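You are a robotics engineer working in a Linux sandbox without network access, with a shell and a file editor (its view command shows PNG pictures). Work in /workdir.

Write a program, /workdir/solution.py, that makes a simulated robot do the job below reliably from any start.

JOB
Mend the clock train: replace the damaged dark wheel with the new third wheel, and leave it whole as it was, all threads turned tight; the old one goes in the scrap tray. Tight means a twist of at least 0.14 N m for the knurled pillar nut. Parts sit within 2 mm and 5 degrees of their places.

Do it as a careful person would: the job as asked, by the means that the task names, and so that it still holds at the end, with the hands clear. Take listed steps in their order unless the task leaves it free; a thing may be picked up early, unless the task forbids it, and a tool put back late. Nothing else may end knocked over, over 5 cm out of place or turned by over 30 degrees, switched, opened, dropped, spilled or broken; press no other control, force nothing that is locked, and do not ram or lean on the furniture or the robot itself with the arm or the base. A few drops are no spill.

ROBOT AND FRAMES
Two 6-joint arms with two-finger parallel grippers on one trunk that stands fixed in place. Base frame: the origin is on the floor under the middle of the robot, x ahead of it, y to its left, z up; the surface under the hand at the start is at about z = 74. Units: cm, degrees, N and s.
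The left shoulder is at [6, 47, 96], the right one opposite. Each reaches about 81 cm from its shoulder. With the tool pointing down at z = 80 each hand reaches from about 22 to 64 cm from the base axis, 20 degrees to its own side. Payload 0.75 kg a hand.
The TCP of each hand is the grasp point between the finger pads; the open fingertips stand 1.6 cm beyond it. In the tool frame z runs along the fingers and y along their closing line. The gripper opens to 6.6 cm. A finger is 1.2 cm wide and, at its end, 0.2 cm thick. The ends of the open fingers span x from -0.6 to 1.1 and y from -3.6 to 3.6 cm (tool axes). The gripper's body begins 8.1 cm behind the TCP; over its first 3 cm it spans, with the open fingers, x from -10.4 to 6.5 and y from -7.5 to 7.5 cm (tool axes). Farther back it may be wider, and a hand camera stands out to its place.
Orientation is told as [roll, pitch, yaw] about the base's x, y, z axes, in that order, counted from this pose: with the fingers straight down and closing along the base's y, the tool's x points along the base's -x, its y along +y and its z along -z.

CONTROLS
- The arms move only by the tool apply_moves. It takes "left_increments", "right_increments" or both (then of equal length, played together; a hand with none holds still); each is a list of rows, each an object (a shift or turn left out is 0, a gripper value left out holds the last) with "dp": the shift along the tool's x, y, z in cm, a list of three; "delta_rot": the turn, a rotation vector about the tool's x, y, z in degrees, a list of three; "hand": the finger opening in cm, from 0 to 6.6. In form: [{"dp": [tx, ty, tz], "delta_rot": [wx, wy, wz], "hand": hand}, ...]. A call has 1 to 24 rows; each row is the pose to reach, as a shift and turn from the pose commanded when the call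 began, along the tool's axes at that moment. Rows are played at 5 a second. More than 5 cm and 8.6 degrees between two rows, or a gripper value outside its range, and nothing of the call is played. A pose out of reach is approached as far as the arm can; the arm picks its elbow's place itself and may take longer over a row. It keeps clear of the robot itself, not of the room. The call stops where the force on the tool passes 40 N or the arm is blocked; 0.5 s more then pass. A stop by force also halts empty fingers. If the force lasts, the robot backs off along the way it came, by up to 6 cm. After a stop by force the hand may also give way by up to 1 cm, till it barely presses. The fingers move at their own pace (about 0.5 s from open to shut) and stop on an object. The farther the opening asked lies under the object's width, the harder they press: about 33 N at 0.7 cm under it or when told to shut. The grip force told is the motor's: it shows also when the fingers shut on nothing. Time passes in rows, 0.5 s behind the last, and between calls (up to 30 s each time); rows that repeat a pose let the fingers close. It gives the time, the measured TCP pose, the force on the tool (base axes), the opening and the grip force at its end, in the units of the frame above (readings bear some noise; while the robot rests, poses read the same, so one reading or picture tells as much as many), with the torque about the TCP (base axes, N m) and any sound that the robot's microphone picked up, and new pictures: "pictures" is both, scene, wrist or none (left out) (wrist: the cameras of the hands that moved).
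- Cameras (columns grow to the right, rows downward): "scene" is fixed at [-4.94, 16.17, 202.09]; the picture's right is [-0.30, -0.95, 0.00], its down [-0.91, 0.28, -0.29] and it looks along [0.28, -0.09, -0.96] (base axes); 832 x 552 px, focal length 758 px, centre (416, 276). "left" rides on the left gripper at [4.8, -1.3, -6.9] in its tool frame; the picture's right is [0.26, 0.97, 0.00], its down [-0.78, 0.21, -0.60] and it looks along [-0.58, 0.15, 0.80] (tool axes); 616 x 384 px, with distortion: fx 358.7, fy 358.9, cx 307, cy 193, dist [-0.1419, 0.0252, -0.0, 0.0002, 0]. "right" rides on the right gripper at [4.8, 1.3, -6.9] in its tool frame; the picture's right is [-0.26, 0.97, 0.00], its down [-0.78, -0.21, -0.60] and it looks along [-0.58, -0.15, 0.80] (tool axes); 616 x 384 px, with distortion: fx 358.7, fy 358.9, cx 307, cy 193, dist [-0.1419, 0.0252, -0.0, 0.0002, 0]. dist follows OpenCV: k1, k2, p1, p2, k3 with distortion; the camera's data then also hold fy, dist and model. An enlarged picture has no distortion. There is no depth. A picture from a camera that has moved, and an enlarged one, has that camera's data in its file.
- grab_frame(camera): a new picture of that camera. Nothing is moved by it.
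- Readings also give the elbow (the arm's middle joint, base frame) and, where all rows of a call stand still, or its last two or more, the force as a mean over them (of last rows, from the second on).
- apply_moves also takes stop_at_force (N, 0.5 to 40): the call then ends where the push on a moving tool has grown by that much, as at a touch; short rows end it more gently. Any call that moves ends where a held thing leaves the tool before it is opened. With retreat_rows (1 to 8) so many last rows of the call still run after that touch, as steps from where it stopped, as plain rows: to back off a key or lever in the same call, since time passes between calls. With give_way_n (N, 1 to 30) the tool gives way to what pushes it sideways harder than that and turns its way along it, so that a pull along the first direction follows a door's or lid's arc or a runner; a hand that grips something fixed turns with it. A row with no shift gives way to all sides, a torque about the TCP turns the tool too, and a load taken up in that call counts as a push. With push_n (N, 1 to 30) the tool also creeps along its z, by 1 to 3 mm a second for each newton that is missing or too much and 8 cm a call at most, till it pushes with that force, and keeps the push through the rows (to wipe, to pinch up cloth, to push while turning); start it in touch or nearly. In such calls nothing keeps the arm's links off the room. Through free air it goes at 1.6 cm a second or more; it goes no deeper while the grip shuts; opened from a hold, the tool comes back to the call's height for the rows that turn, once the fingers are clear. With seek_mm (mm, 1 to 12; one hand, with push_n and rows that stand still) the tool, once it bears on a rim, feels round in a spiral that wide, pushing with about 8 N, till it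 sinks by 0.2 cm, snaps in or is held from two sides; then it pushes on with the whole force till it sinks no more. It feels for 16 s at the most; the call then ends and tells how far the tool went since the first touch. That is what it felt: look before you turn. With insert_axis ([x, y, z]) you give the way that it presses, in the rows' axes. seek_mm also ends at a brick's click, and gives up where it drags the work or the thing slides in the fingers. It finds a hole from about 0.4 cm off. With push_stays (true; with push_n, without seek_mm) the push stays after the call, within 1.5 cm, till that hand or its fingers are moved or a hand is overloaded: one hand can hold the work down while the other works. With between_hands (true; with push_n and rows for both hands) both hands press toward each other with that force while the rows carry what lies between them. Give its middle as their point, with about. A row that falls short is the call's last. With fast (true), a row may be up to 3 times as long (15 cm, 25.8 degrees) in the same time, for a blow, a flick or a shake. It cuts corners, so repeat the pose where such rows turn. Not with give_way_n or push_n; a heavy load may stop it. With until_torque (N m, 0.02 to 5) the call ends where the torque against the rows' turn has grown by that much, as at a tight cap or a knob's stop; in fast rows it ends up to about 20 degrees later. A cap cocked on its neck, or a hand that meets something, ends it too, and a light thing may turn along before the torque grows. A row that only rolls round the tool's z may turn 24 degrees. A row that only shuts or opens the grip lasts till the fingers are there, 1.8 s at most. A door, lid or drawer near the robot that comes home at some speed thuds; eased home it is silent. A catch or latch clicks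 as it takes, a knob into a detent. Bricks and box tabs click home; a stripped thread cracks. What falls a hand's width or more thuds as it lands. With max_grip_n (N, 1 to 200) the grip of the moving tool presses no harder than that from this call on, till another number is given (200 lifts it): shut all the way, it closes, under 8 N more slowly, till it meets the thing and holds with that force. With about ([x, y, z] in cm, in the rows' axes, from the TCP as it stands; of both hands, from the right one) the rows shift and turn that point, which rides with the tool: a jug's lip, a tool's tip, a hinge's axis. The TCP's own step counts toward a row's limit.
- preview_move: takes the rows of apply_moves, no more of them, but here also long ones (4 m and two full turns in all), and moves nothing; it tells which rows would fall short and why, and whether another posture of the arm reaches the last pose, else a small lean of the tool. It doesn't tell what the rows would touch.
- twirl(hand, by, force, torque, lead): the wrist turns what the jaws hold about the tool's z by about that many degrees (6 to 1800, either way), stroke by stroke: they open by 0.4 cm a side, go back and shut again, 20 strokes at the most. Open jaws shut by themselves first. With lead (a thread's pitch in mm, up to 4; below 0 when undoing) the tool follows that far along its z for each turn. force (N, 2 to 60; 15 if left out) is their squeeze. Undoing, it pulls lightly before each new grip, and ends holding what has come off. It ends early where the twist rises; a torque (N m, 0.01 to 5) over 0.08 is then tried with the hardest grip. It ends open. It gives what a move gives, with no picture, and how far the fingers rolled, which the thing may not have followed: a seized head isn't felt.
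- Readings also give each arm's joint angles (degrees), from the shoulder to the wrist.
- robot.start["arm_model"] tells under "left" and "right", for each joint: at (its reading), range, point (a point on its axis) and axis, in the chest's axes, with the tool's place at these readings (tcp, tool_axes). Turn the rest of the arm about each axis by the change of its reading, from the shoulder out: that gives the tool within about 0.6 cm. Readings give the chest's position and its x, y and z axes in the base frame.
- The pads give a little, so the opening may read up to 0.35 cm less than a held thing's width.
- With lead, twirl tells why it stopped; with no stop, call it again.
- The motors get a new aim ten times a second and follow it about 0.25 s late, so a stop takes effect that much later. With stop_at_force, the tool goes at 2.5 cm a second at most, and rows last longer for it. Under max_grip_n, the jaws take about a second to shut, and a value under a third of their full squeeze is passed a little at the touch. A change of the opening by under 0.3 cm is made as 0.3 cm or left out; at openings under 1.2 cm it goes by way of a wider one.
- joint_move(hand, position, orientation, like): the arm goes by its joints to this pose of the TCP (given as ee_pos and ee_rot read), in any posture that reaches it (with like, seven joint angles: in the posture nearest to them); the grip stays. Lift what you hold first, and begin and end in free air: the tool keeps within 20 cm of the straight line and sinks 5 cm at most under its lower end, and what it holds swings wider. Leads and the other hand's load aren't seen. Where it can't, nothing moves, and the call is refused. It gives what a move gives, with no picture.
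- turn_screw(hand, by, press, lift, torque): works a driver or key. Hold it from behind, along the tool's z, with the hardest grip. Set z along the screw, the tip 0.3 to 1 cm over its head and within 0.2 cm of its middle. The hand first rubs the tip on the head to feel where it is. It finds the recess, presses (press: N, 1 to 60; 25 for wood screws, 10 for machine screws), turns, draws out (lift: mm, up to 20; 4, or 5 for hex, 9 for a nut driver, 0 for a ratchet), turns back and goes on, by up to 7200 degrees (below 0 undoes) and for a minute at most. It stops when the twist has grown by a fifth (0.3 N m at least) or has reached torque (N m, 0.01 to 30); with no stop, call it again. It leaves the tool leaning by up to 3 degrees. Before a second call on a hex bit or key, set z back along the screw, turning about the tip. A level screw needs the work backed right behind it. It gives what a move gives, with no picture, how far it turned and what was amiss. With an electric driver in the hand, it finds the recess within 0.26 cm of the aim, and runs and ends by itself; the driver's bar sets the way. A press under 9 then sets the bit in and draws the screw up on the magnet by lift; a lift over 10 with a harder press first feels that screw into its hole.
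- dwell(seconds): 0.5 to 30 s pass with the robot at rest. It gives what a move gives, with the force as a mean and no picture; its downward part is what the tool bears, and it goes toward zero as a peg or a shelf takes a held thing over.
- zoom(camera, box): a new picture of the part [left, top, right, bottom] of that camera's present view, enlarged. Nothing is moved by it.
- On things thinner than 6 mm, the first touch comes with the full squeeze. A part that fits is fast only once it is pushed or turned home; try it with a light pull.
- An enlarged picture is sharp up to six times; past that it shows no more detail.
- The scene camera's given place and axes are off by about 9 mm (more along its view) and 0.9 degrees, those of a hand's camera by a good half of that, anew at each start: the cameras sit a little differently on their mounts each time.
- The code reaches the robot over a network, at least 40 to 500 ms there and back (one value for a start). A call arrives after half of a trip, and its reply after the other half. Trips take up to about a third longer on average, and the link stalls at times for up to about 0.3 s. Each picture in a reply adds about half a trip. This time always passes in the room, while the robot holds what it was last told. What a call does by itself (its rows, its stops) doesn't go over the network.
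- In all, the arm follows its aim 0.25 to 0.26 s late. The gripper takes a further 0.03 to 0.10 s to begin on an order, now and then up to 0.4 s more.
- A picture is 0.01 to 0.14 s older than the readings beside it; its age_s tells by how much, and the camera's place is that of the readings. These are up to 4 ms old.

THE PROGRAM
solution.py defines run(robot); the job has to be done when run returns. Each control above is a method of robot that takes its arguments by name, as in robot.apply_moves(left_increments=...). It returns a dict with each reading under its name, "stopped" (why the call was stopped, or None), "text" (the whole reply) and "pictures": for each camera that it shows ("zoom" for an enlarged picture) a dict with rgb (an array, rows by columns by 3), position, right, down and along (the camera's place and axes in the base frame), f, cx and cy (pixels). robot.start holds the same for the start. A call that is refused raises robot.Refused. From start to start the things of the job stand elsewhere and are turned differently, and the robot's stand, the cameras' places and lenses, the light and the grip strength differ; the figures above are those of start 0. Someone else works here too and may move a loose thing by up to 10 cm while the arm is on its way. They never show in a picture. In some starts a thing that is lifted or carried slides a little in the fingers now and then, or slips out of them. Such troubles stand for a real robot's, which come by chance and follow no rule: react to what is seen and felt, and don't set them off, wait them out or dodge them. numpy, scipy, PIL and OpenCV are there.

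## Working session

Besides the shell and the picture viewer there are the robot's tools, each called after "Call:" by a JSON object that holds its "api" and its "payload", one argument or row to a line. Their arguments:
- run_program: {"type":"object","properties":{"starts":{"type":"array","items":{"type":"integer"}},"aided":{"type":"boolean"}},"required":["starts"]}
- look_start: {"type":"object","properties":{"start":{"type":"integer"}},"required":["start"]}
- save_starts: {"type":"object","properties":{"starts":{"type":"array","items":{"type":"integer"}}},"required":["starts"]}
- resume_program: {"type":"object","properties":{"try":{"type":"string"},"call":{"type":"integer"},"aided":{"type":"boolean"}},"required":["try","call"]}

Start 0 reads:
time: 0.0
left_ee_pos: [31.68, 15.89, 107.76]
left_ee_rot: [0.9, 0.7, -0.2]
left_wrist_force: [-0.5, 0.4, 0.7]
left_ft_torque: [0.0, -0.02, 0.0]
left_finger_gap: 6.6
left_grasp_force: 0.1
left_joint angles: [50.5, 9.7, 0.0, 74.3, 0.0, 97.2, 50.2]
left_elbow: [12.89, 38.6, 124.59]
right_ee_pos: [33.13, -12.19, 104.8]
right_ee_rot: [-1.0, 0.7, 0.4]
right_wrist_force: [-0.1, 0.5, -0.6]
right_ft_torque: [0.0, -0.02, 0.0]
right_finger_gap: 6.6
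right_grasp_force: 0.1
right_joint angles: [52.1, 17.3, 0.0, 69.1, -0.1, 94.8, 51.7]
right_elbow: [15.0, -35.5, 122.9]
chest position: [0.0, 0.01, 95.99]
chest axes: [[1.0, 0.0004, 0.0], [-0.0004, 1.0, 0.0], [0.0, 0.0, 1.0]]
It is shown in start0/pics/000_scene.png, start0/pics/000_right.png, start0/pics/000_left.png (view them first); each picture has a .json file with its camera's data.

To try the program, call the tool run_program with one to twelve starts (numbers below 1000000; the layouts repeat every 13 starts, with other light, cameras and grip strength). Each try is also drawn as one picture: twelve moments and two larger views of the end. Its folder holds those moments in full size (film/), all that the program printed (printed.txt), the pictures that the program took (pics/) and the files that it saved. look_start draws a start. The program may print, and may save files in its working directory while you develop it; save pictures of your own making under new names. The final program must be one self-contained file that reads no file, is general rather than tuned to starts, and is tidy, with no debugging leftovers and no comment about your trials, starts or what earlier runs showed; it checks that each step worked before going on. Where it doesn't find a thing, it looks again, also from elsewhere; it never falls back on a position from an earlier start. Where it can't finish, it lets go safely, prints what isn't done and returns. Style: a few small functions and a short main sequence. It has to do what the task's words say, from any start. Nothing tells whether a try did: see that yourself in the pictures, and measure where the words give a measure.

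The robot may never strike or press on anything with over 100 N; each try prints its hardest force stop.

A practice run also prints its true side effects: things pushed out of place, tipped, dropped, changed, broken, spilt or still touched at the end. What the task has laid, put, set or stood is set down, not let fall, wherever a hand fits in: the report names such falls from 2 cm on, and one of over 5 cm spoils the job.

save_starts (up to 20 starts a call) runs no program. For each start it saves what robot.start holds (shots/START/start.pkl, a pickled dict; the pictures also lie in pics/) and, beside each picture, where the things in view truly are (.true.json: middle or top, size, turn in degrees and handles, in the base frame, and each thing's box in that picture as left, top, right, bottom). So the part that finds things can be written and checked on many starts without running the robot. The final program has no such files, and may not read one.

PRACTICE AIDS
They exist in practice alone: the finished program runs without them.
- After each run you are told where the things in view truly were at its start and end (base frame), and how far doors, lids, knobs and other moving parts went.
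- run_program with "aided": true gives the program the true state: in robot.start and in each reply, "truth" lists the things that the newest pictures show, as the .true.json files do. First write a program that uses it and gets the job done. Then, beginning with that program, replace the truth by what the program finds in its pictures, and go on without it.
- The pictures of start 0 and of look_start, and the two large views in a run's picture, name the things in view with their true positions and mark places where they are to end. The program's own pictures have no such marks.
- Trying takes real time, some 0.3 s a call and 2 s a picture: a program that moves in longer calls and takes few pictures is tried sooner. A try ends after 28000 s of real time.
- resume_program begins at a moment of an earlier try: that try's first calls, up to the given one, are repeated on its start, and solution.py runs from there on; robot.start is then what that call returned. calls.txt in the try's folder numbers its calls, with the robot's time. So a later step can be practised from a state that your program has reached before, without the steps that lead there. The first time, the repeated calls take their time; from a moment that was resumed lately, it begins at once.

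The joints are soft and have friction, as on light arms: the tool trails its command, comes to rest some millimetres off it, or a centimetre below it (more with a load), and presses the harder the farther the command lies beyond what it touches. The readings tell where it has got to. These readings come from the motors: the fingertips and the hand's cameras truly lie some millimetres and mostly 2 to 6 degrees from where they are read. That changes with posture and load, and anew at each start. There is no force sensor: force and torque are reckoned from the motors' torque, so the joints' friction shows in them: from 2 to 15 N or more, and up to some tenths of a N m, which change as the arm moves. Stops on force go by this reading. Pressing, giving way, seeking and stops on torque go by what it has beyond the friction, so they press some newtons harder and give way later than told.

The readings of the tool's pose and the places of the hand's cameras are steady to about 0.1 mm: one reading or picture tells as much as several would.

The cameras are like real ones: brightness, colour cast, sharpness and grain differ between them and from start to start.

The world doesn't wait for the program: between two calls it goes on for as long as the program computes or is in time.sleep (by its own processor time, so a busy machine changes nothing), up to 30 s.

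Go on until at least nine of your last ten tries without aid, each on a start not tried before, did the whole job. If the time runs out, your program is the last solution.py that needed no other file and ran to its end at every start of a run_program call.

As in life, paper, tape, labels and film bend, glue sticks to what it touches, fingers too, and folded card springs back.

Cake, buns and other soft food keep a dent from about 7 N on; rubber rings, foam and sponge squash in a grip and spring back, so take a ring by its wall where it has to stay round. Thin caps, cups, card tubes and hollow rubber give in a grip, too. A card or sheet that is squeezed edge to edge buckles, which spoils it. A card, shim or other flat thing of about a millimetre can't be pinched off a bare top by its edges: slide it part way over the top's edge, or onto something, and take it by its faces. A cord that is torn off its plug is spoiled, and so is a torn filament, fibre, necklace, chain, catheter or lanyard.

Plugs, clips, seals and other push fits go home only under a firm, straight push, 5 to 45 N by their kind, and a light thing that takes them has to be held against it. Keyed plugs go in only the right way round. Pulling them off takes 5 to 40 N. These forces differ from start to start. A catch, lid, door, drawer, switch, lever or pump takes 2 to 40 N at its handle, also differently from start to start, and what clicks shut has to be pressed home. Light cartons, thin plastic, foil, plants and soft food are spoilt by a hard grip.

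```bash
cd /workdir; ls -laR . | head -50; cat start0/pics/*.json; nproc; free -g; python3 -V
```

```text
.:
total 16
drwxr-xr-x  4 agent agent 4096 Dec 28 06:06 .
drwxr-xr-x 22 root  root  4096 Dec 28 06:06 ..
drwxr-xr-x  2 agent agent 4096 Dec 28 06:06 pics
drwxr-xr-x  3 agent agent 4096 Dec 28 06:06 start0

./pics:
total 8
drwxr-xr-x 2 agent agent 4096 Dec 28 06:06 .
drwxr-xr-x 4 agent agent 4096 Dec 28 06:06 ..

./start0:
total 12
drwxr-xr-x 3 agent agent 4096 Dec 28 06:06 .
drwxr-xr-x 4 agent agent 4096 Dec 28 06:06 ..
drwxr-xr-x 2 agent agent 4096 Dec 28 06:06 pics

./start0/pics:
total 1420
drwxr-xr-x 2 agent agent   4096 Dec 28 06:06 .
drwxr-xr-x 3 agent agent   4096 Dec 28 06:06 ..
-rw-r--r-- 1 agent agent    272 Jan  1  1970 000_left.json
-rw-r--r-- 1 agent agent 331484 Jan  1  1970 000_left.png
-rw-r--r-- 1 agent agent    273 Jan  1  1970 000_right.json
-rw-r--r-- 1 agent agent 353700 Jan  1  1970 000_right.png
-rw-r--r-- 1 agent agent    195 Jan  1  1970 000_scene.json
-rw-r--r-- 1 agent agent 743430 Jan  1  1970 000_scene.png
{"position": [27.05, 14.61, 114.77], "right": [-0.2521, 0.9676, 0.0177], "down": [0.7831, 0.1933, 0.5911], "along": [0.5686, 0.1629, -0.8063], "f": 358.7, "cx": 307.0, "cy": 193.0, "fy": 358.9, "dist": [-0.1419, 0.0252, -0.0, 0.0002, 0], "model": "radial", "age_s": 0.053}{"position": [28.43, -10.77, 111.7], "right": [0.2509, 0.9678, -0.0203], "down": [0.7834, -0.1907, 0.5915], "along": [0.5687, -0.1643, -0.806], "f": 358.7, "cx": 307.0, "cy": 193.0, "fy": 358.9, "dist": [-0.1419, 0.0252, -0.0, 0.0002, 0], "model": "radial", "age_s": 0.025}{"position": [-4.94, 16.17, 202.09], "right": [-0.298, -0.9546, 0.0], "down": [-0.9125, 0.2848, -0.2935], "along": [0.2801, -0.0874, -0.956], "f": 758.3, "cx": 416.0, "cy": 276.0, "age_s": 0.018}2
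               total        used        free      shared  buff/cache   available
Mem:               3           0           3           0           0           3
Swap:              0           0           0
Python 3.13.15
```

View /workdir/start0/pics/000_scene.png

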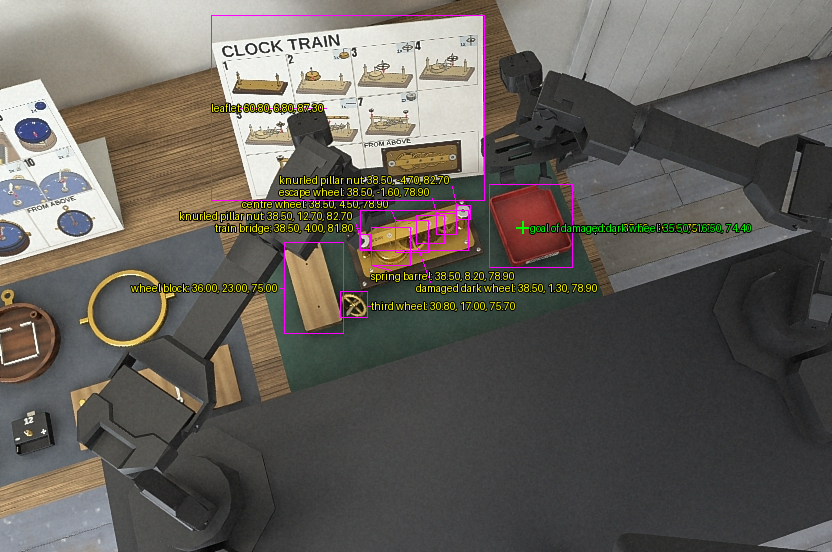

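View /workdir/start0/pics/000_right.png

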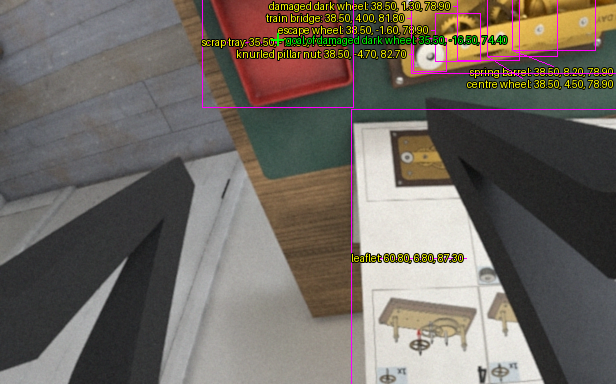

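View /workdir/start0/pics/000_left.png

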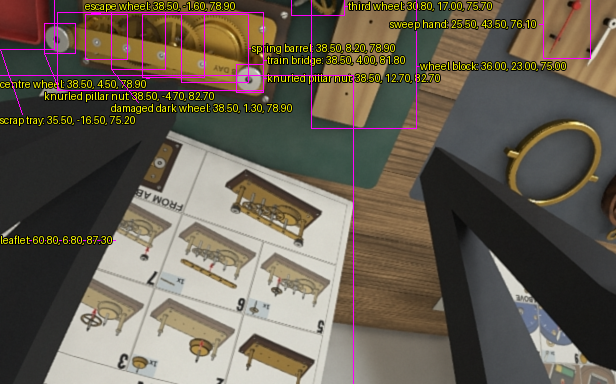

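Call:
{"api": "save_starts", "payload": {
  "starts": [0,1,2,3,4,5,6,7,8,9,10,11,12]
}}

```text
shots/0: start.pkl, pics/000_scene.true.json, pics/000_right.true.json, pics/000_left.true.json
shots/1: start.pkl, pics/000_scene.true.json, pics/000_right.true.json, pics/000_left.true.json
shots/2: start.pkl, pics/000_scene.true.json, pics/000_right.true.json, pics/000_left.true.json
shots/3: start.pkl, pics/000_scene.true.json, pics/000_right.true.json, pics/000_left.true.json
shots/4: start.pkl, pics/000_scene.true.json, pics/000_right.true.json, pics/000_left.true.json
shots/5: start.pkl, pics/000_scene.true.json, pics/000_right.true.json, pics/000_left.true.json
shots/6: start.pkl, pics/000_scene.true.json, pics/000_right.true.json, pics/000_left.true.json
shots/7: start.pkl, pics/000_scene.true.json, pics/000_right.true.json, pics/000_left.true.json
shots/8: start.pkl, pics/000_scene.true.json, pics/000_right.true.json, pics/000_left.true.json
shots/9: start.pkl, pics/000_scene.true.json, pics/000_right.true.json, pics/000_left.true.json
shots/10: start.pkl, pics/000_scene.true.json, pics/000_right.true.json, pics/000_left.true.json
shots/11: start.pkl, pics/000_scene.true.json, pics/000_right.true.json, pics/000_left.true.json
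shots/12: start.pkl, pics/000_scene.true.json, pics/000_right.true.json, pics/000_left.true.json
```

Call:
{"api": "look_start", "payload": {
  "start": 1
}}

```text
time: 0.0
left_ee_pos: [32.57, 13.88, 104.52]
left_ee_rot: [1.0, 0.8, -0.1]
left_wrist_force: [-0.5, -0.3, -0.3]
left_ft_torque: [0.0, 0.0, -0.03]
left_finger_gap: 6.6
left_grasp_force: 0.0
left_joint angles: [51.3, 13.7, 0.0, 74.9, 0.0, 92.7, 51.1]
left_elbow: [14.11, 36.91, 123.7]
right_ee_pos: [26.12, -12.52, 109.23]
right_ee_rot: [-1.0, 0.6, 0.2]
right_wrist_force: [-0.5, 0.0, 0.0]
right_ft_torque: [0.0, 0.01, 0.0]
right_finger_gap: 6.6
right_grasp_force: 0.0
right_joint angles: [59.7, 9.2, 0.0, 72.0, 0.0, 99.9, 59.5]
right_elbow: [11.4, -37.81, 124.7]
chest position: [-0.01, 0.01, 95.99]
chest axes: [[1.0, 0.0, 0.0], [0.0, 1.0, 0.0], [0.0, 0.0, 1.0]]
pictures: runs/002_start1/pics/000_scene.png, runs/002_start1/pics/000_right.png, runs/002_start1/pics/000_left.png
```

```bash
cd /workdir; ls shots/0 shots/0/pics; cat shots/0/pics/000_scene.true.json; echo; python3 -c "
import pickle
s=pickle.load(open('shots/0/start.pkl','rb'))
for k,v in s.items():
    if k=='pictures':
        for c,p in v.items(): print(c,{a:(b if a!='rgb' else b.shape) for a,b in p.items()})
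    else: print(k,repr(v))
"
```

```text
shots/0:
pics
start.pkl

shots/0/pics:
000_left.json
000_left.png
000_left.true.json
000_right.json
000_right.png
000_right.true.json
000_scene.json
000_scene.png
000_scene.true.json
{"time_s": 0.0, "things": [{"name": "spring barrel", "centre": [38.5, 8.2, 78.9], "size": [6.2, 6.2, 6.6], "yaw": -90.0, "tilt": 0, "foot_top_z": [75.6, 82.2], "box": [371, 227, 410, 265]}, {"name": "centre wheel", "centre": [38.5, 4.5, 78.9], "size": [5.2, 5.2, 6.6], "yaw": -90.0, "tilt": 0, "foot_top_z": [75.6, 82.2], "box": [395, 220, 428, 252]}, {"name": "third wheel", "centre": [30.8, 17.0, 75.7], "size": [4.4, 4.4, 6.6], "yaw": 88.0, "tilt": 60, "foot_top_z": [71.5, 80.0], "box": [340, 291, 367, 317]}, {"name": "escape wheel", "centre": [38.5, -1.6, 78.9], "size": [3.3, 3.3, 6.6], "yaw": -90.0, "tilt": 0, "foot_top_z": [75.6, 82.2], "box": [436, 213, 456, 234]}, {"name": "train bridge", "centre": [38.5, 4.0, 81.8], "size": [19.4, 2.0, 0.4], "yaw": -90.0, "tilt": 0, "foot_top_z": [81.6, 82.0], "box": [360, 210, 468, 250]}, {"name": "knurled pillar nut", "centre": [38.5, 12.7, 82.7], "size": [2.1, 2.1, 1.3], "yaw": -90.0, "tilt": 0, "foot_top_z": [82.0, 83.3], "box": [359, 234, 370, 249]}, {"name": "knurled pillar nut", "centre": [38.5, -4.7, 82.7], "size": [2.1, 2.1, 1.3], "yaw": -90.0, "tilt": 0, "foot_top_z": [82.0, 83.3], "box": [456, 205, 470, 219]}, {"name": "damaged dark wheel", "centre": [38.5, 1.3, 78.9], "size": [4.4, 4.4, 6.6], "yaw": -90.0, "tilt": 0, "foot_top_z": [75.6, 82.2], "box": [416, 215, 444, 243]}, {"name": "scrap", "top": [35.5, -16.5, 74.4], "size": [10.4, 12.4], "yaw": -90.0}, {"name": "scrap tray", "centre": [35.5, -16.5, 75.2], "size": [11.0, 13.0, 2.4], "yaw": -90.0, "tilt": 0, "foot_top_z": [74.0, 76.4], "box": [489,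 184, 572, 267]}, {"name": "wheel block", "centre": [36.0, 23.0, 75.0], "size": [6.4, 15.0, 2.0], "yaw": -90.0, "tilt": 0, "foot_top_z": [74.0, 76.0], "box": [284, 242, 343, 333]}, {"name": "leaflet", "centre": [60.8, 6.8, 87.3], "size": [42.0, 19.3, 26.5], "yaw": -101.0, "tilt": 0, "foot_top_z": [74.0, 100.5], "box": [211, 15, 484, 200]}, {"name": "sweep hand", "centre": [25.5, 43.5, 76.1], "size": [0.9, 7.0, 0.4], "yaw": -90.0, "tilt": 0, "foot_top_z": [75.9, 76.3]}]}
stopped None
text 'time: 0.0\nleft_ee_pos: [31.68, 15.89, 107.76]\nleft_ee_rot: [0.9, 0.7, -0.2]\nleft_wrist_force: [-0.5, 0.4, 0.7]\nleft_ft_torque: [0.0, -0.02, 0.0]\nleft_finger_gap: 6.6\nleft_grasp_force: 0.1\nleft_joint angles: [50.5, 9.7, 0.0, 74.3, 0.0, 97.2, 50.2]\nleft_elbow: [12.89, 38.6, 124.59]\nright_ee_pos: [33.13, -12.19, 104.8]\nright_ee_rot: [-1.0, 0.7, 0.4]\nright_wrist_force: [-0.1, 0.5, -0.6]\nright_ft_torque: [0.0, -0.02, 0.0]\nright_finger_gap: 6.6\nright_grasp_force: 0.1\nright_joint angles: [52.1, 17.3, 0.0, 69.1, -0.1, 94.8, 51.7]\nright_elbow: [15.0, -35.5, 122.9]\nchest position: [0.0, 0.01, 95.99]\nchest axes: [[1.0, 0.0004, 0.0], [-0.0004, 1.0, 0.0], [0.0, 0.0, 1.0]]'
time 0.0
left_ee_pos [31.68, 15.89, 107.76]
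left_ee_rot [0.9, 0.7, -0.2]
left_wrist_force [-0.5, 0.4, 0.7]
left_ft_torque [0.0, -0.02, 0.0]
left_finger_gap 6.6
left_grasp_force 0.1
left_joint angles [50.5, 9.7, 0.0, 74.3, 0.0, 97.2, 50.2]
left_elbow [12.89, 38.6, 124.59]
right_ee_pos [33.13, -12.19, 104.8]
right_ee_rot [-1.0, 0.7, 0.4]
right_wrist_force [-0.1, 0.5, -0.6]
right_ft_torque [0.0, -0.02, 0.0]
right_finger_gap 6.6
right_grasp_force 0.1
right_joint angles [52.1, 17.3, 0.0, 69.1, -0.1, 94.8, 51.7]
right_elbow [15.0, -35.5, 122.9]
chest position [0.0, 0.01, 95.99]
chest axes [[1.0, 0.0004, 0.0], [-0.0004, 1.0, 0.0], [0.0, 0.0, 1.0]]
scene {'position': array([ -4.94,  16.17, 202.09]), 'right': array([-0.298 , -0.9546,  0.    ]), 'down': array([-0.9125,  0.2848, -0.2935]), 'along': array([ 0.2801, -0.0874, -0.956 ]), 'f': 758.3, 'cx': 416.0, 'cy': 276.0, 'age_s': 0.018, 'rgb': (552, 832, 3)}
right {'position': array([ 28.43, -10.77, 111.7 ]), 'right': array([ 0.2509,  0.9678, -0.0203]), 'down': array([ 0.7834, -0.1907,  0.5915]), 'along': array([ 0.5687, -0.1643, -0.806 ]), 'f': 358.7, 'cx': 307.0, 'cy': 193.0, 'fy': 358.9, 'dist': array([-0.1419,  0.0252, -0.    ,  0.0002,  0.    ]), 'model': 'radial', 'age_s': 0.025, 'rgb': (384, 616, 3)}
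left {'position': array([ 27.05,  14.61, 114.77]), 'right': array([-0.2521,  0.9676,  0.0177]), 'down': array([0.7831, 0.1933, 0.5911]), 'along': array([ 0.5686,  0.1629, -0.8063]), 'f': 358.7, 'cx': 307.0, 'cy': 193.0, 'fy': 358.9, 'dist': array([-0.1419,  0.0252, -0.    ,  0.0002,  0.    ]), 'model': 'radial', 'age_s': 0.053, 'rgb': (384, 616, 3)}
arm_model {'left': {'at': [50.48, 9.68, 0.01, 74.28, -0.02, 97.18, 50.25], 'range': [[-175.0, 175.0], [-104.0, 70.0], [0.0, 0.0], [2.0, 178.0], [-175.0, 175.0], [-105.0, 126.0], [-175.0, 175.0]], 'point': [[6.0, 47.0, -4.81], [6.0, 47.0, 0.0], [6.0, 47.0, 0.0], [12.95, 38.58, 28.57], [25.6, 23.24, 30.67], [31.93, 15.57, 31.73], [31.8, 15.73, 21.25]], 'axis': [[0.0, 0.0, -1.0], [0.7714, 0.6364, 0.0], [0.0, 0.0, 0.0], [0.7714, 0.6364, 0.0], [-0.6328, 0.7671, -0.1051], [0.7714, 0.6364, 0.0003], [0.0125, -0.0156, 0.9998]], 'slides': [False, False, False, False, False, False, False], 'tcp': [31.69, 15.88, 11.75], 'tool_axes': [[-0.9999, 0.0031, 0.0118], [0.0033, 0.9999, 0.0156], [-0.0117, 0.0156, -0.9998]]}, 'right': {'at': [52.09, 17.28, 0.0, 69.11, -0.07, 94.85, 51.69], 'range': [[-175.0, 175.0], [-104.0, 70.0], [0.0, 0.0], [2.0, 178.0], [-175.0, 175.0], [-105.0, 126.0], [-175.0, 175.0]], 'point': [[6.0, -47.0, -4.81], [6.0, -47.0, 0.0], [6.0, -47.0, 0.0], [14.97, -35.48, 26.88], [27.23, -19.74, 28.14], [33.36, -11.86, 28.77], [33.24, -12.05, 18.3]], 'axis': [[0.0, 0.0, 1.0], [-0.789, 0.6144, 0.0], [0.0, 0.0, 0.0], [-0.789, 0.6144, 0.0], [0.6132, 0.7874, 0.063], [-0.7889, 0.6145, -0.0012], [-0.0123, -0.0177, -0.9998]], 'slides': [False, False, False, False, False, False, False], 'tcp': [33.13, -12.22, 8.8], 'tool_axes': [[-0.9999, -0.006, 0.0116], [-0.0062, 0.9998, -0.0176], [-0.0115, -0.0177, -0.9998]]}}
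```

View /workdir/runs/002_start1/pics/000_scene.png

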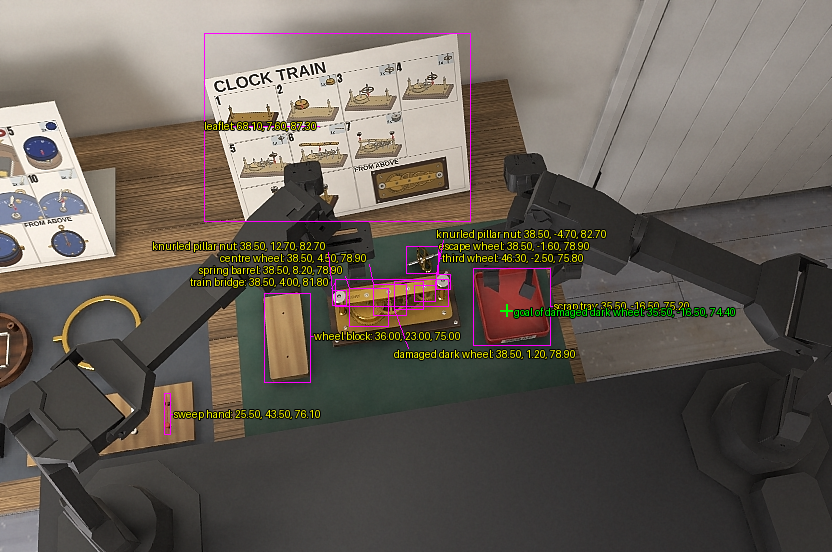

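```bash
cd /workdir; python3 -c "
import json,pickle
for s in range(13):
    d=json.load(open(f'shots/{s}/pics/000_scene.true.json'))
    st=pickle.load(open(f'shots/{s}/start.pkl','rb'))
    print('---',s, st['left_ee_pos'],st['right_ee_pos'],st['pictures']['scene']['position'],st['pictures']['scene']['f'],st['chest position'], st['pictures']['left']['f'],st['pictures']['left']['dist'])
    for t in d['things']:
        print('  ',t['name'],t.get('centre',t.get('top')),t['size'],t['yaw'],t.get('tilt'))
"
python3 -c "
from PIL import Image
W=Image.new('RGB',(3*620,5*380))
for s in range(13):
    im=Image.open(f'shots/{s}/pics/000_scene.png').crop((220,130,630,380)).resize((620,380),Image.LANCZOS)
    W.paste(im,((s%3)*620,(s//3)*380))
W.save('pics/all.png')
"
```

```text
--- 0 [31.68, 15.89, 107.76] [33.13, -12.19, 104.8] [ -4.94  16.17 202.09] 758.3 [0.0, 0.01, 95.99] 358.7 [-0.1419  0.0252 -0.      0.0002  0.    ]
   spring barrel [38.5, 8.2, 78.9] [6.2, 6.2, 6.6] -90.0 0
   centre wheel [38.5, 4.5, 78.9] [5.2, 5.2, 6.6] -90.0 0
   third wheel [30.8, 17.0, 75.7] [4.4, 4.4, 6.6] 88.0 60
   escape wheel [38.5, -1.6, 78.9] [3.3, 3.3, 6.6] -90.0 0
   train bridge [38.5, 4.0, 81.8] [19.4, 2.0, 0.4] -90.0 0
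   knurled pillar nut [38.5, 12.7, 82.7] [2.1, 2.1, 1.3] -90.0 0
   knurled pillar nut [38.5, -4.7, 82.7] [2.1, 2.1, 1.3] -90.0 0
   damaged dark wheel [38.5, 1.3, 78.9] [4.4, 4.4, 6.6] -90.0 0
   scrap [35.5, -16.5, 74.4] [10.4, 12.4] -90.0 None
   scrap tray [35.5, -16.5, 75.2] [11.0, 13.0, 2.4] -90.0 0
   wheel block [36.0, 23.0, 75.0] [6.4, 15.0, 2.0] -90.0 0
   leaflet [60.8, 6.8, 87.3] [42.0, 19.3, 26.5] -101.0 0
   sweep hand [25.5, 43.5, 76.1] [0.9, 7.0, 0.4] -90.0 0
--- 1 [32.57, 13.88, 104.52] [26.12, -12.52, 109.23] [-10.14   7.24 198.22] 758.3 [-0.01, 0.01, 95.99] 358.7 [-0.1419  0.0252 -0.      0.0002  0.    ]
   spring barrel [38.5, 8.2, 78.9] [6.2, 6.2, 6.6] -90.0 0
   centre wheel [38.5, 4.5, 78.9] [5.2, 5.2, 6.6] -90.0 0
   third wheel [46.3, -2.5, 75.8] [4.4, 4.4, 6.6] 167.0 59
   escape wheel [38.5, -1.6, 78.9] [3.3, 3.3, 6.6] -90.0 0
   train bridge [38.5, 4.0, 81.8] [19.4, 2.0, 0.4] -90.0 0
   knurled pillar nut [38.5, 12.7, 82.7] [2.1, 2.1, 1.3] -90.0 0
   knurled pillar nut [38.5, -4.7, 82.7] [2.1, 2.1, 1.3] -90.0 0
   damaged dark wheel [38.5, 1.2, 78.9] [4.4, 4.4, 6.6] -90.0 0
   scrap [35.5, -16.5, 74.4] [10.4, 12.4] -90.0 None
   wheel block [36.0, 23.0, 75.0] [6.4, 15.0, 2.0] -90.0 0
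   scrap tray [35.5, -16.5, 75.2] [11.0, 13.0, 2.4] -90.0 0
   leaflet [68.1, 7.6, 87.3] [42.0, 19.3, 26.5] -86.0 0
   sweep hand [25.5, 43.5, 76.1] [0.9, 7.0, 0.4] -90.0 0
--- 2 [33.61, 11.04, 102.61] [36.86, -19.71, 102.63] [ 16.65  12.83 175.41] 735.8 [0.0, -0.0, 95.99] 358.7 [-0.1419  0.0252 -0.      0.0002  0.    ]
   spring barrel [54.2, -7.3, 78.9] [6.2, 6.2, 6.6] -135.0 0
   centre wheel [51.6, -9.9, 78.9] [5.2, 5.2, 6.6] -135.0 0
   third wheel [50.6, 18.2, 75.7] [4.4, 4.4, 6.6] 56.0 60
   escape wheel [47.3, -14.2, 78.9] [3.3, 3.3, 6.6] -135.0 0
   train bridge [51.3, -10.3, 81.8] [19.4, 2.0, 0.4] -135.0 0
   knurled pillar nut [57.4, -4.1, 82.7] [2.1, 2.1, 1.3] -135.0 0
   knurled pillar nut [45.1, -16.4, 82.7] [2.1, 2.1, 1.3] -135.0 0
   damaged dark wheel [49.3, -12.2, 78.9] [4.4, 4.4, 6.6] -135.0 0
   scrap [34.6, -22.6, 74.4] [10.4, 12.4] -135.0 None
   scrap tray [34.6, -22.6, 75.2] [11.0, 13.0, 2.4] -135.0 0
   wheel block [55.6, 10.5, 75.0] [6.4, 15.0, 2.0] -129.0 0
   leaflet [72.5, -24.0, 87.3] [42.0, 19.3, 26.5] -151.0 0
--- 3 [33.75, 10.37, 104.48] [36.24, -20.8, 102.56] [ 20.68  -1.96 169.81] 650.7 [-0.01, 0.01, 95.97] 358.7 [-0.1419  0.0252 -0.      0.0002  0.    ]
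   spring barrel [54.2, -7.3, 78.9] [6.2, 6.2, 6.6] -135.0 0
   centre wheel [51.6, -9.9, 78.9] [5.2, 5.2, 6.6] -135.0 0
   third wheel [49.4, 7.2, 75.7] [4.4, 4.4, 6.6] -51.0 60
   escape wheel [47.3, -14.2, 78.9] [3.3, 3.3, 6.6] -135.0 0
   train bridge [51.3, -10.3, 81.8] [19.4, 2.0, 0.4] -135.0 0
   knurled pillar nut [57.4, -4.1, 82.7] [2.1, 2.1, 1.3] -135.0 0
   knurled pillar nut [45.1, -16.4, 82.7] [2.1, 2.1, 1.3] -135.0 0
   damaged dark wheel [49.3, -12.2, 78.9] [4.4, 4.4, 6.6] -135.0 0
   scrap [34.6, -22.6, 74.4] [10.4, 12.4] -135.0 None
   scrap tray [34.6, -22.6, 75.2] [11.0, 13.0, 2.4] -135.0 0
   leaflet [69.9, -27.8, 87.3] [42.0, 19.3, 26.5] -116.0 0
   wheel block [62.9, 4.9, 75.0] [6.4, 15.0, 2.0] -135.0 0
--- 4 [31.54, 16.09, 108.11] [32.83, -12.9, 98.7] [  1.86  -5.69 171.15] 758.3 [-0.01, -0.01, 96.0] 358.7 [-0.1419  0.0252 -0.      0.0002  0.    ]
   spring barrel [38.5, 8.2, 78.9] [6.2, 6.2, 6.6] -90.0 0
   centre wheel [38.5, 4.5, 78.9] [5.2, 5.2, 6.6] -90.0 0
   third wheel [28.4, 9.8, 75.7] [4.4, 4.4, 6.6] 100.0 60
   escape wheel [38.5, -1.6, 78.9] [3.3, 3.3, 6.6] -90.0 0
   train bridge [38.5, 4.0, 81.8] [19.4, 2.0, 0.4] -90.0 0
   knurled pillar nut [38.5, 12.7, 82.7] [2.1, 2.1, 1.3] -90.0 0
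   knurled pillar nut [38.5, -4.7, 82.7] [2.1, 2.1, 1.3] -90.0 0
   damaged dark wheel [38.5, 1.2, 78.9] [4.4, 4.4, 6.6] -90.0 0
   scrap [42.8, -13.3, 74.4] [10.4, 12.4] -91.0 None
   scrap tray [42.8, -13.3, 75.2] [11.0, 13.0, 2.4] -91.0 0
   wheel block [36.0, 23.0, 75.0] [6.4, 15.0, 2.0] -90.0 0
   sweep hand [25.5, 43.5, 76.1] [0.9, 7.0, 0.4] -90.0 0
   leaflet [66.9, 10.4, 87.3] [42.0, 19.3, 26.5] -98.0 0
--- 5 [33.37, 11.69, 100.93] [31.49, -16.13, 105.03] [  8.47   0.79 172.68] 695.0 [-0.01, -0.0, 96.02] 358.7 [-0.1419  0.0252 -0.      0.0002  0.    ]
   spring barrel [38.5, -1.8, 78.9] [6.2, 6.2, 6.6] -90.0 0
   centre wheel [38.5, -5.5, 78.9] [5.2, 5.2, 6.6] -90.0 0
   third wheel [33.7, 23.4, 75.7] [4.4, 4.4, 6.6] 78.0 60
   escape wheel [38.5, -11.6, 78.9] [3.3, 3.3, 6.6] -90.0 0
   train bridge [38.5, -6.0, 81.8] [19.4, 2.0, 0.4] -90.0 0
   knurled pillar nut [38.5, 2.7, 82.7] [2.1, 2.1, 1.3] -90.0 0
   knurled pillar nut [38.5, -14.7, 82.7] [2.1, 2.1, 1.3] -90.0 0
   damaged dark wheel [38.5, -8.8, 78.9] [4.4, 4.4, 6.6] -90.0 0
   scrap [35.5, -26.5, 74.4] [10.4, 12.4] -90.0 None
   wheel block [36.0, 13.0, 75.0] [6.4, 15.0, 2.0] -90.0 0
   scrap tray [35.5, -26.5, 75.2] [11.0, 13.0, 2.4] -90.0 0
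   sweep hand [25.5, 33.5, 76.1] [0.9, 7.0, 0.4] -90.0 0
   long clock hand [25.9, 39.0, 76.0] [1.0, 5.7, 0.3] -90.0 0
   leaflet [65.5, -8.2, 87.3] [42.0, 19.3, 26.5] -99.0 0
   hands board [25.7, 43.0, 75.0] [27.0, 10.0, 2.1] -90.0 0
   short clock hand [25.0, 44.5, 76.0] [1.1, 4.1, 0.3] -90.0 0
--- 6 [31.45, 16.26, 104.18] [33.25, -11.64, 98.75] [ 24.57 -76.5  108.11] 720.6 [0.01, 0.0, 96.0] 358.7 [-0.1419  0.0252 -0.      0.0002  0.    ]
   spring barrel [38.5, 8.2, 78.9] [6.2, 6.2, 6.6] -90.0 0
   centre wheel [38.5, 4.5, 78.9] [5.2, 5.2, 6.6] -90.0 0
   third wheel [47.5, 6.8, 75.7] [4.4, 4.4, 6.6] -34.0 60
   escape wheel [38.5, -1.6, 78.9] [3.3, 3.3, 6.6] -90.0 0
   train bridge [38.5, 4.0, 81.8] [19.4, 2.0, 0.4] -90.0 0
   knurled pillar nut [38.5, 12.7, 82.7] [2.1, 2.1, 1.3] -90.0 0
   knurled pillar nut [38.5, -4.7, 82.7] [2.1, 2.1, 1.3] -90.0 0
   damaged dark wheel [38.5, 1.3, 78.9] [4.4, 4.4, 6.6] -90.0 0
   scrap [35.5, -16.5, 74.4] [10.4, 12.4] -90.0 None
   scrap tray [35.5, -16.5, 75.2] [11.0, 13.0, 2.4] -90.0 0
   wheel block [36.0, 23.0, 75.0] [6.4, 15.0, 2.0] -90.0 0
   sweep hand [25.5, 43.5, 76.1] [0.9, 7.0, 0.4] -90.0 0
   leaflet [67.4, 8.0, 87.3] [42.0, 19.3, 26.5] -86.0 0
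   long clock hand [25.8, 49.0, 76.0] [1.0, 5.7, 0.3] -90.0 0
--- 7 [35.24, 0.39, 98.41] [42.39, -41.79, 104.3] [ 46.12  20.38 172.09] 758.3 [0.02, 0.01, 95.99] 358.7 [-0.1419  0.0252 -0.      0.0002  0.    ]
   spring barrel [50.7, -10.8, 78.9] [6.2, 6.2, 6.6] -135.0 0
   centre wheel [48.1, -13.5, 78.9] [5.2, 5.2, 6.6] -135.0 0
   third wheel [42.4, -2.4, 75.7] [4.4, 4.4, 6.6] -130.0 60
   escape wheel [43.8, -17.8, 78.9] [3.3, 3.3, 6.6] -135.0 0
   train bridge [47.7, -13.8, 81.8] [19.4, 2.0, 0.4] -135.0 0
   knurled pillar nut [53.9, -7.6, 82.7] [2.1, 2.1, 1.3] -135.0 0
   knurled pillar nut [41.6, -19.9, 82.7] [2.1, 2.1, 1.3] -135.0 0
   damaged dark wheel [45.8, -15.8, 78.9] [4.4, 4.4, 6.6] -135.0 0
   scrap [36.9, -27.3, 74.4] [10.4, 12.4] 47.0 None
   scrap tray [36.9, -27.3, 75.2] [11.0, 13.0, 2.4] 47.0 0
   wheel block [59.4, 1.4, 75.0] [6.4, 15.0, 2.0] -135.0 0
   leaflet [73.2, -25.6, 87.3] [42.0, 19.3, 26.5] -136.0 0
   sweep hand [66.5, 23.3, 76.1] [0.9, 7.0, 0.4] -135.0 0
--- 8 [28.9, 0.96, 104.14] [42.31, -42.37, 109.53] [-16.64 -35.39 144.24] 758.3 [-0.01, 0.02, 96.0] 358.7 [-0.1419  0.0252 -0.      0.0002  0.    ]
   spring barrel [50.7, -10.8, 78.9] [6.2, 6.2, 6.6] -135.0 0
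   centre wheel [48.1, -13.5, 78.9] [5.2, 5.2, 6.6] -135.0 0
   third wheel [32.9, -16.9, 75.7] [4.4, 4.4, 6.6] -64.0 60
   escape wheel [43.8, -17.7, 78.9] [3.3, 3.3, 6.6] -135.0 0
   train bridge [47.7, -13.8, 81.8] [19.4, 2.0, 0.4] -135.0 0
   knurled pillar nut [53.9, -7.6, 82.7] [2.1, 2.1, 1.3] -135.0 0
   knurled pillar nut [41.6, -19.9, 82.7] [2.1, 2.1, 1.3] -135.0 0
   damaged dark wheel [45.8, -15.7, 78.9] [4.4, 4.4, 6.6] -135.0 0
   scrap [31.1, -26.2, 74.4] [10.4, 12.4] -135.0 None
   leaflet [59.1, -30.3, 87.3] [42.0, 19.3, 26.5] -133.0 0
   scrap tray [31.1, -26.2, 75.2] [11.0, 13.0, 2.4] -135.0 0
   wheel block [59.4, 1.4, 75.0] [6.4, 15.0, 2.0] -135.0 0
--- 9 [28.84, 1.38, 103.11] [33.32, -25.42, 110.81] [ 23.86   9.26 174.07] 758.3 [0.01, 0.01, 96.01] 358.7 [-0.1419  0.0252 -0.      0.0002  0.    ]
   spring barrel [50.7, -10.8, 78.9] [6.2, 6.2, 6.6] -135.0 0
   centre wheel [48.1, -13.5, 78.9] [5.2, 5.2, 6.6] -135.0 0
   third wheel [38.3, -9.0, 75.7] [4.4, 4.4, 6.6] -97.0 60
   escape wheel [43.8, -17.8, 78.9] [3.3, 3.3, 6.6] -135.0 0
   train bridge [47.7, -13.8, 81.8] [19.4, 2.0, 0.4] -135.0 0
   knurled pillar nut [53.9, -7.6, 82.7] [2.1, 2.1, 1.3] -135.0 0
   knurled pillar nut [41.6, -19.9, 82.7] [2.1, 2.1, 1.3] -135.0 0
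   damaged dark wheel [45.8, -15.8, 78.9] [4.4, 4.4, 6.6] -135.0 0
   scrap [36.3, -27.9, 74.4] [10.4, 12.4] 133.0 None
   scrap tray [36.3, -27.9, 75.2] [11.0, 13.0, 2.4] 133.0 0
   wheel block [59.4, 1.4, 75.0] [6.4, 15.0, 2.0] -135.0 0
--- 10 [28.75, 2.91, 106.48] [32.72, -26.04, 108.53] [ 34.88  24.86 164.73] 748.1 [-0.01, 0.01, 95.99] 358.7 [-0.1419  0.0252 -0.      0.0002  0.    ]
   spring barrel [54.2, -7.3, 78.9] [6.2, 6.2, 6.6] -135.0 0
   centre wheel [51.6, -9.9, 78.9] [5.2, 5.2, 6.6] -135.0 0
   third wheel [51.5, 0.7, 75.8] [4.4, 4.4, 6.6] 143.0 59
   escape wheel [47.3, -14.2, 78.9] [3.3, 3.3, 6.6] -135.0 0
   train bridge [51.3, -10.3, 81.8] [19.4, 2.0, 0.4] -135.0 0
   knurled pillar nut [57.4, -4.1, 82.7] [2.1, 2.1, 1.3] -135.0 0
   knurled pillar nut [45.1, -16.4, 82.7] [2.1, 2.1, 1.3] -135.0 0
   damaged dark wheel [49.3, -12.2, 78.9] [4.4, 4.4, 6.6] -135.0 0
   scrap [34.6, -22.6, 74.4] [10.4, 12.4] -135.0 None
   scrap tray [34.6, -22.6, 75.2] [11.0, 13.0, 2.4] -135.0 0
--- 11 [32.23, 14.55, 102.66] [26.89, -10.73, 106.16] [ 14.31  -6.19 170.6 ] 655.4 [-0.01, 0.0, 96.01] 358.7 [-0.1419  0.0252 -0.      0.0002  0.    ]
   spring barrel [38.5, 8.2, 78.9] [6.2, 6.2, 6.6] -90.0 0
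   centre wheel [38.5, 4.5, 78.9] [5.2, 5.2, 6.6] -90.0 0
   third wheel [43.9, 7.4, 76.9] [4.4, 4.4, 6.6] 176.0 28
   escape wheel [38.5, -1.6, 78.9] [3.3, 3.3, 6.6] -90.0 0
   train bridge [38.5, 4.0, 81.8] [19.4, 2.0, 0.4] -90.0 0
   knurled pillar nut [38.5, 12.7, 82.7] [2.1, 2.1, 1.3] -90.0 0
   knurled pillar nut [38.5, -4.7, 82.7] [2.1, 2.1, 1.3] -90.0 0
   damaged dark wheel [38.5, 1.3, 78.9] [4.4, 4.4, 6.6] -90.0 0
   scrap [35.5, -16.5, 74.4] [10.4, 12.4] -90.0 None
   wheel block [36.0, 23.0, 75.0] [6.4, 15.0, 2.0] -90.0 0
   scrap tray [35.5, -16.5, 75.2] [11.0, 13.0, 2.4] -90.0 0
   leaflet [62.0, 15.7, 87.3] [42.0, 19.3, 26.5] -85.0 0
   sweep hand [25.5, 43.5, 76.1] [0.9, 7.0, 0.4] -90.0 0
   long clock hand [25.8, 49.0, 76.0] [1.0, 5.7, 0.3] -90.0 0
--- 12 [32.86, 13.33, 105.72] [33.83, -9.82, 103.79] [ 10.65   0.71 169.61] 713.5 [0.01, 0.01, 95.99] 358.7 [-0.1419  0.0252 -0.      0.0002  0.    ]
   spring barrel [38.5, 8.2, 78.9] [6.2, 6.2, 6.6] -90.0 0
   centre wheel [38.5, 4.5, 78.9] [5.2, 5.2, 6.6] -90.0 0
   third wheel [48.9, 17.0, 75.7] [4.4, 4.4, 6.6] 48.0 60
   escape wheel [38.5, -1.6, 78.9] [3.3, 3.3, 6.6] -90.0 0
   train bridge [38.5, 4.0, 81.8] [19.4, 2.0, 0.4] -90.0 0
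   knurled pillar nut [38.5, 12.7, 82.7] [2.1, 2.1, 1.3] -90.0 0
   knurled pillar nut [38.5, -4.7, 82.7] [2.1, 2.1, 1.3] -90.0 0
   damaged dark wheel [38.5, 1.2, 78.9] [4.4, 4.4, 6.6] -90.0 0
   scrap [35.5, -16.5, 74.4] [10.4, 12.4] -90.0 None
   scrap tray [35.5, -16.5, 75.2] [11.0, 13.0, 2.4] -90.0 0
   wheel block [36.0, 23.0, 75.0] [6.4, 15.0, 2.0] -90.0 0
   leaflet [65.9, 5.2, 87.3] [42.0, 19.3, 26.5] -97.0 0
   sweep hand [25.5, 43.5, 76.1] [0.9, 7.0, 0.4] -90.0 0
```

View /workdir/pics/all.png

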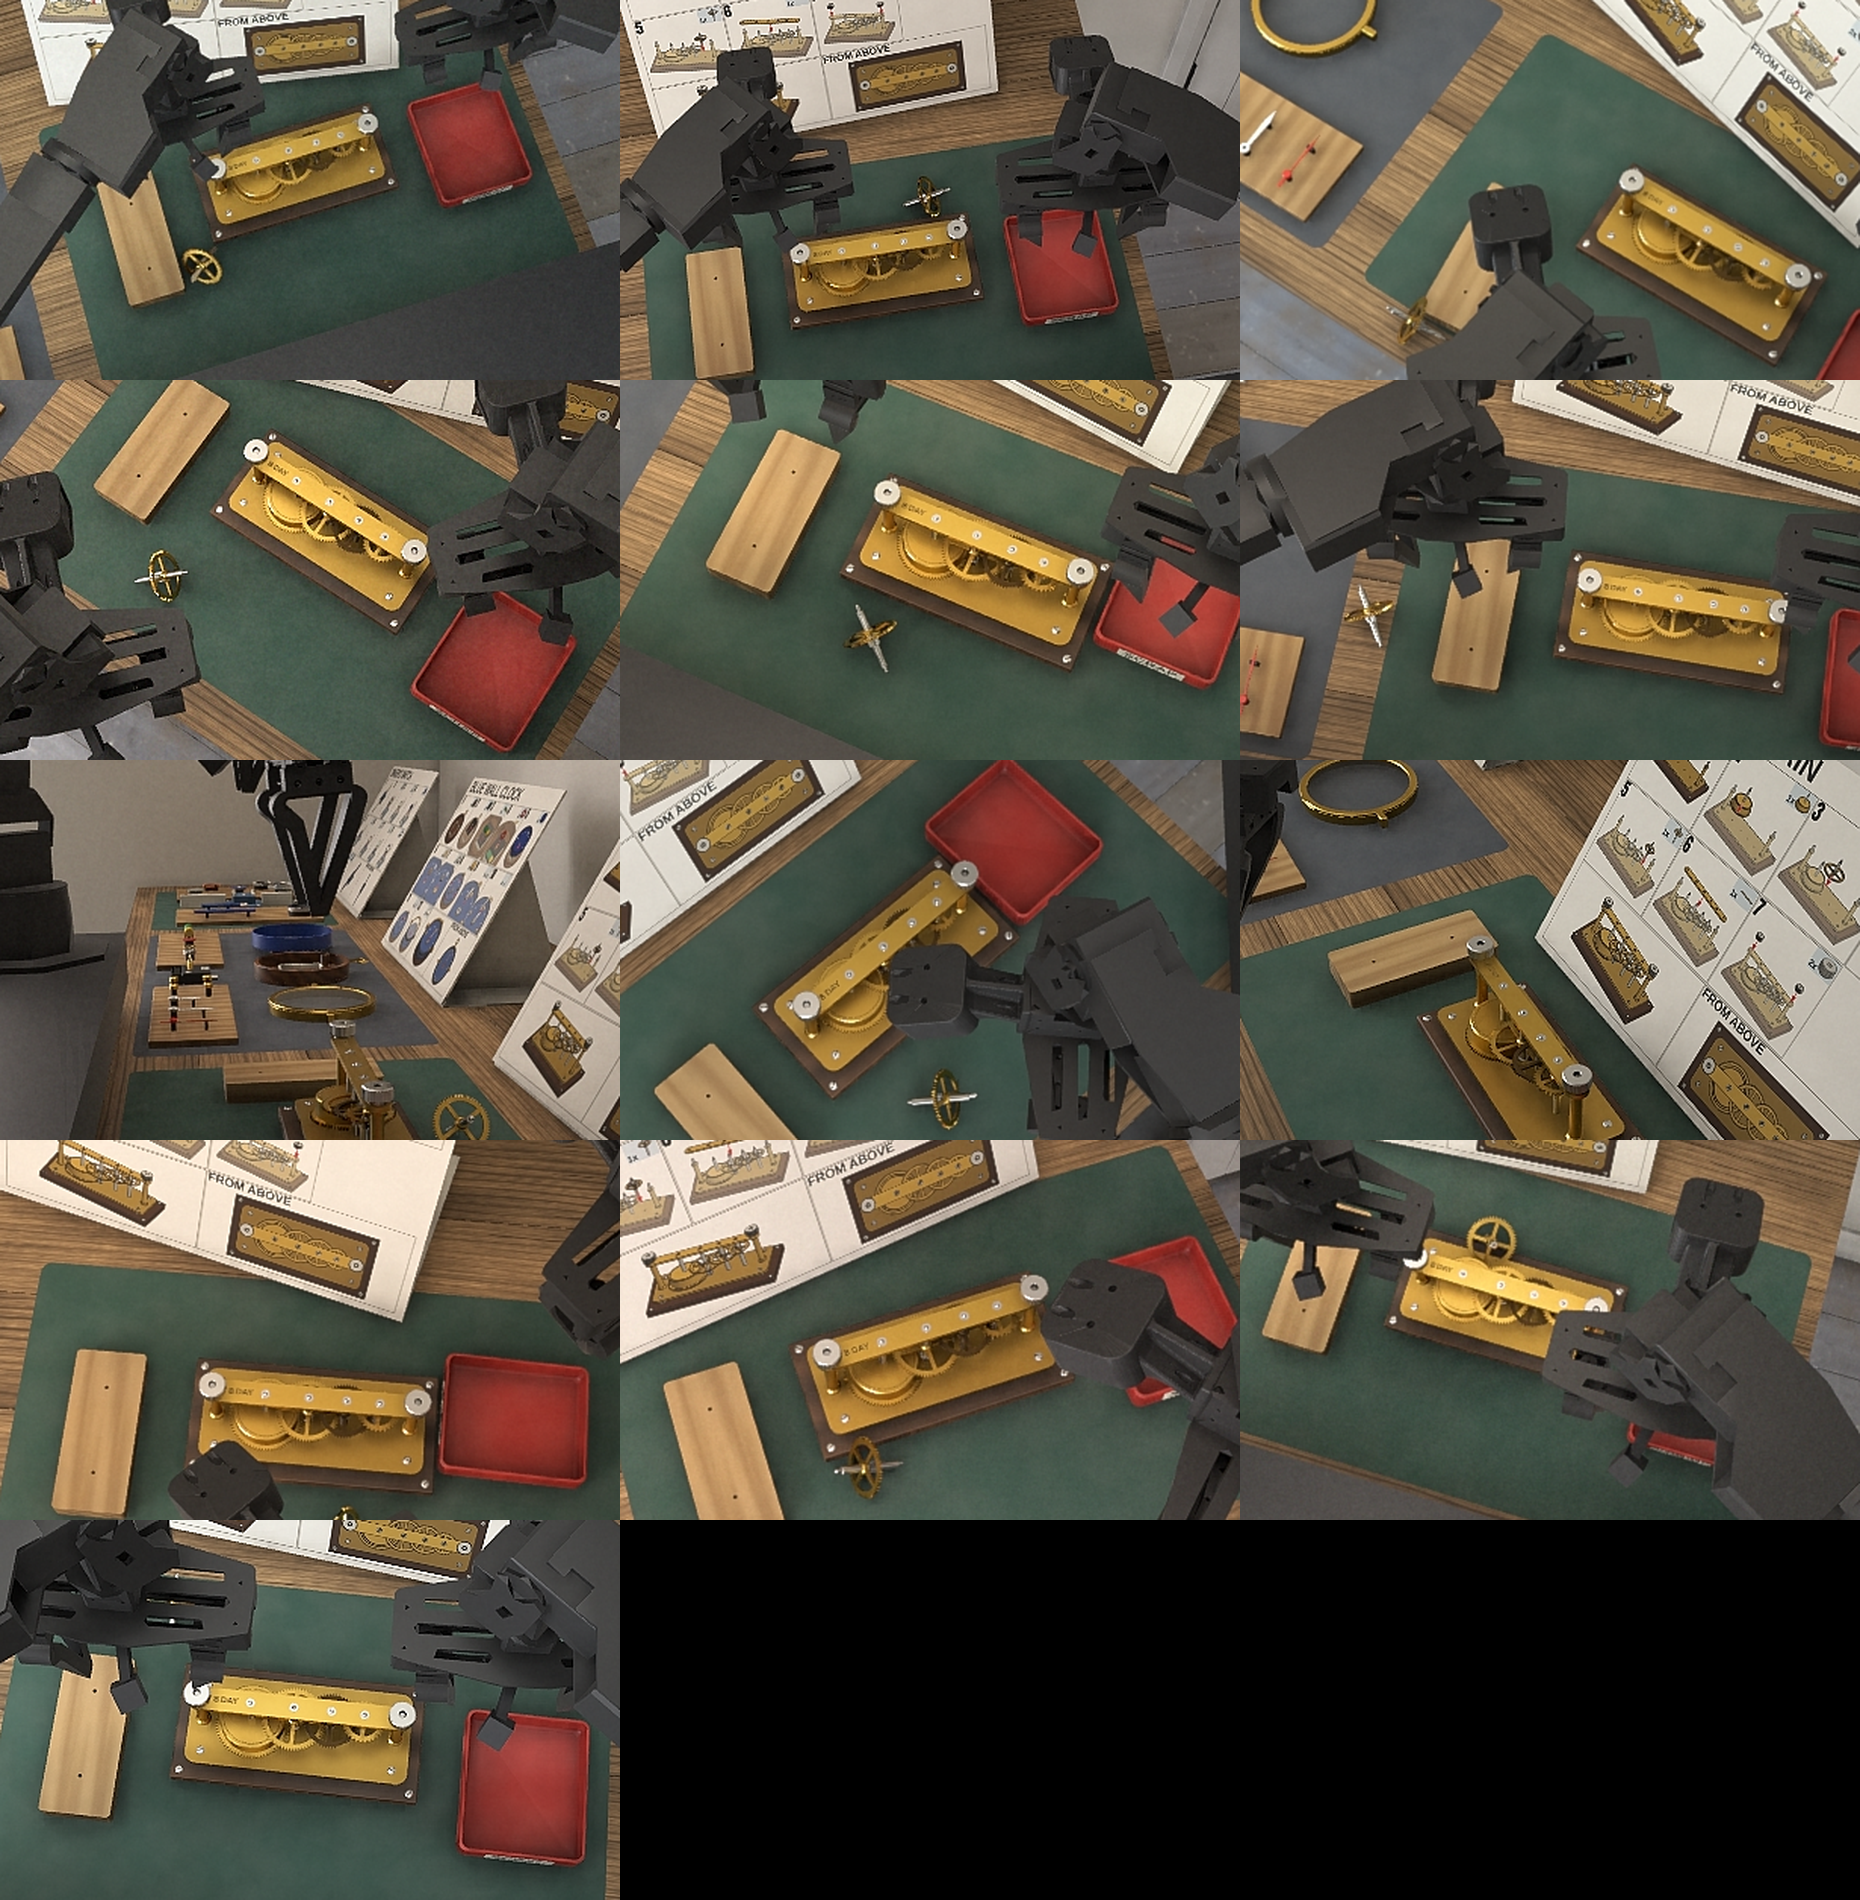

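```bash
cd /workdir; cat > solution.py <<'EOF'
import numpy as np
from PIL import Image
def run(robot):
    def z(cam, box, name):
        r = robot.zoom(camera=cam, box=box)
        p = r['pictures']['zoom']
        print(name, {k:(v if k!='rgb' else v.shape) for k,v in p.items()})
        print(r['text'])
        print(r.keys())
        Image.fromarray(p['rgb']).save(name+'.png')
    z('scene',[200,30,480,220],'leaf')
    z('scene',[320,240,470,350],'mov')
    z('left',[0,0,300,190],'left')
    r = robot.grab_frame(camera='left')
    print(r.keys(), r['text'])
    print(r.get('truth'))
    print([a for a in dir(robot) if not a.startswith('_')])
EOF
```

```text
(no output)
```

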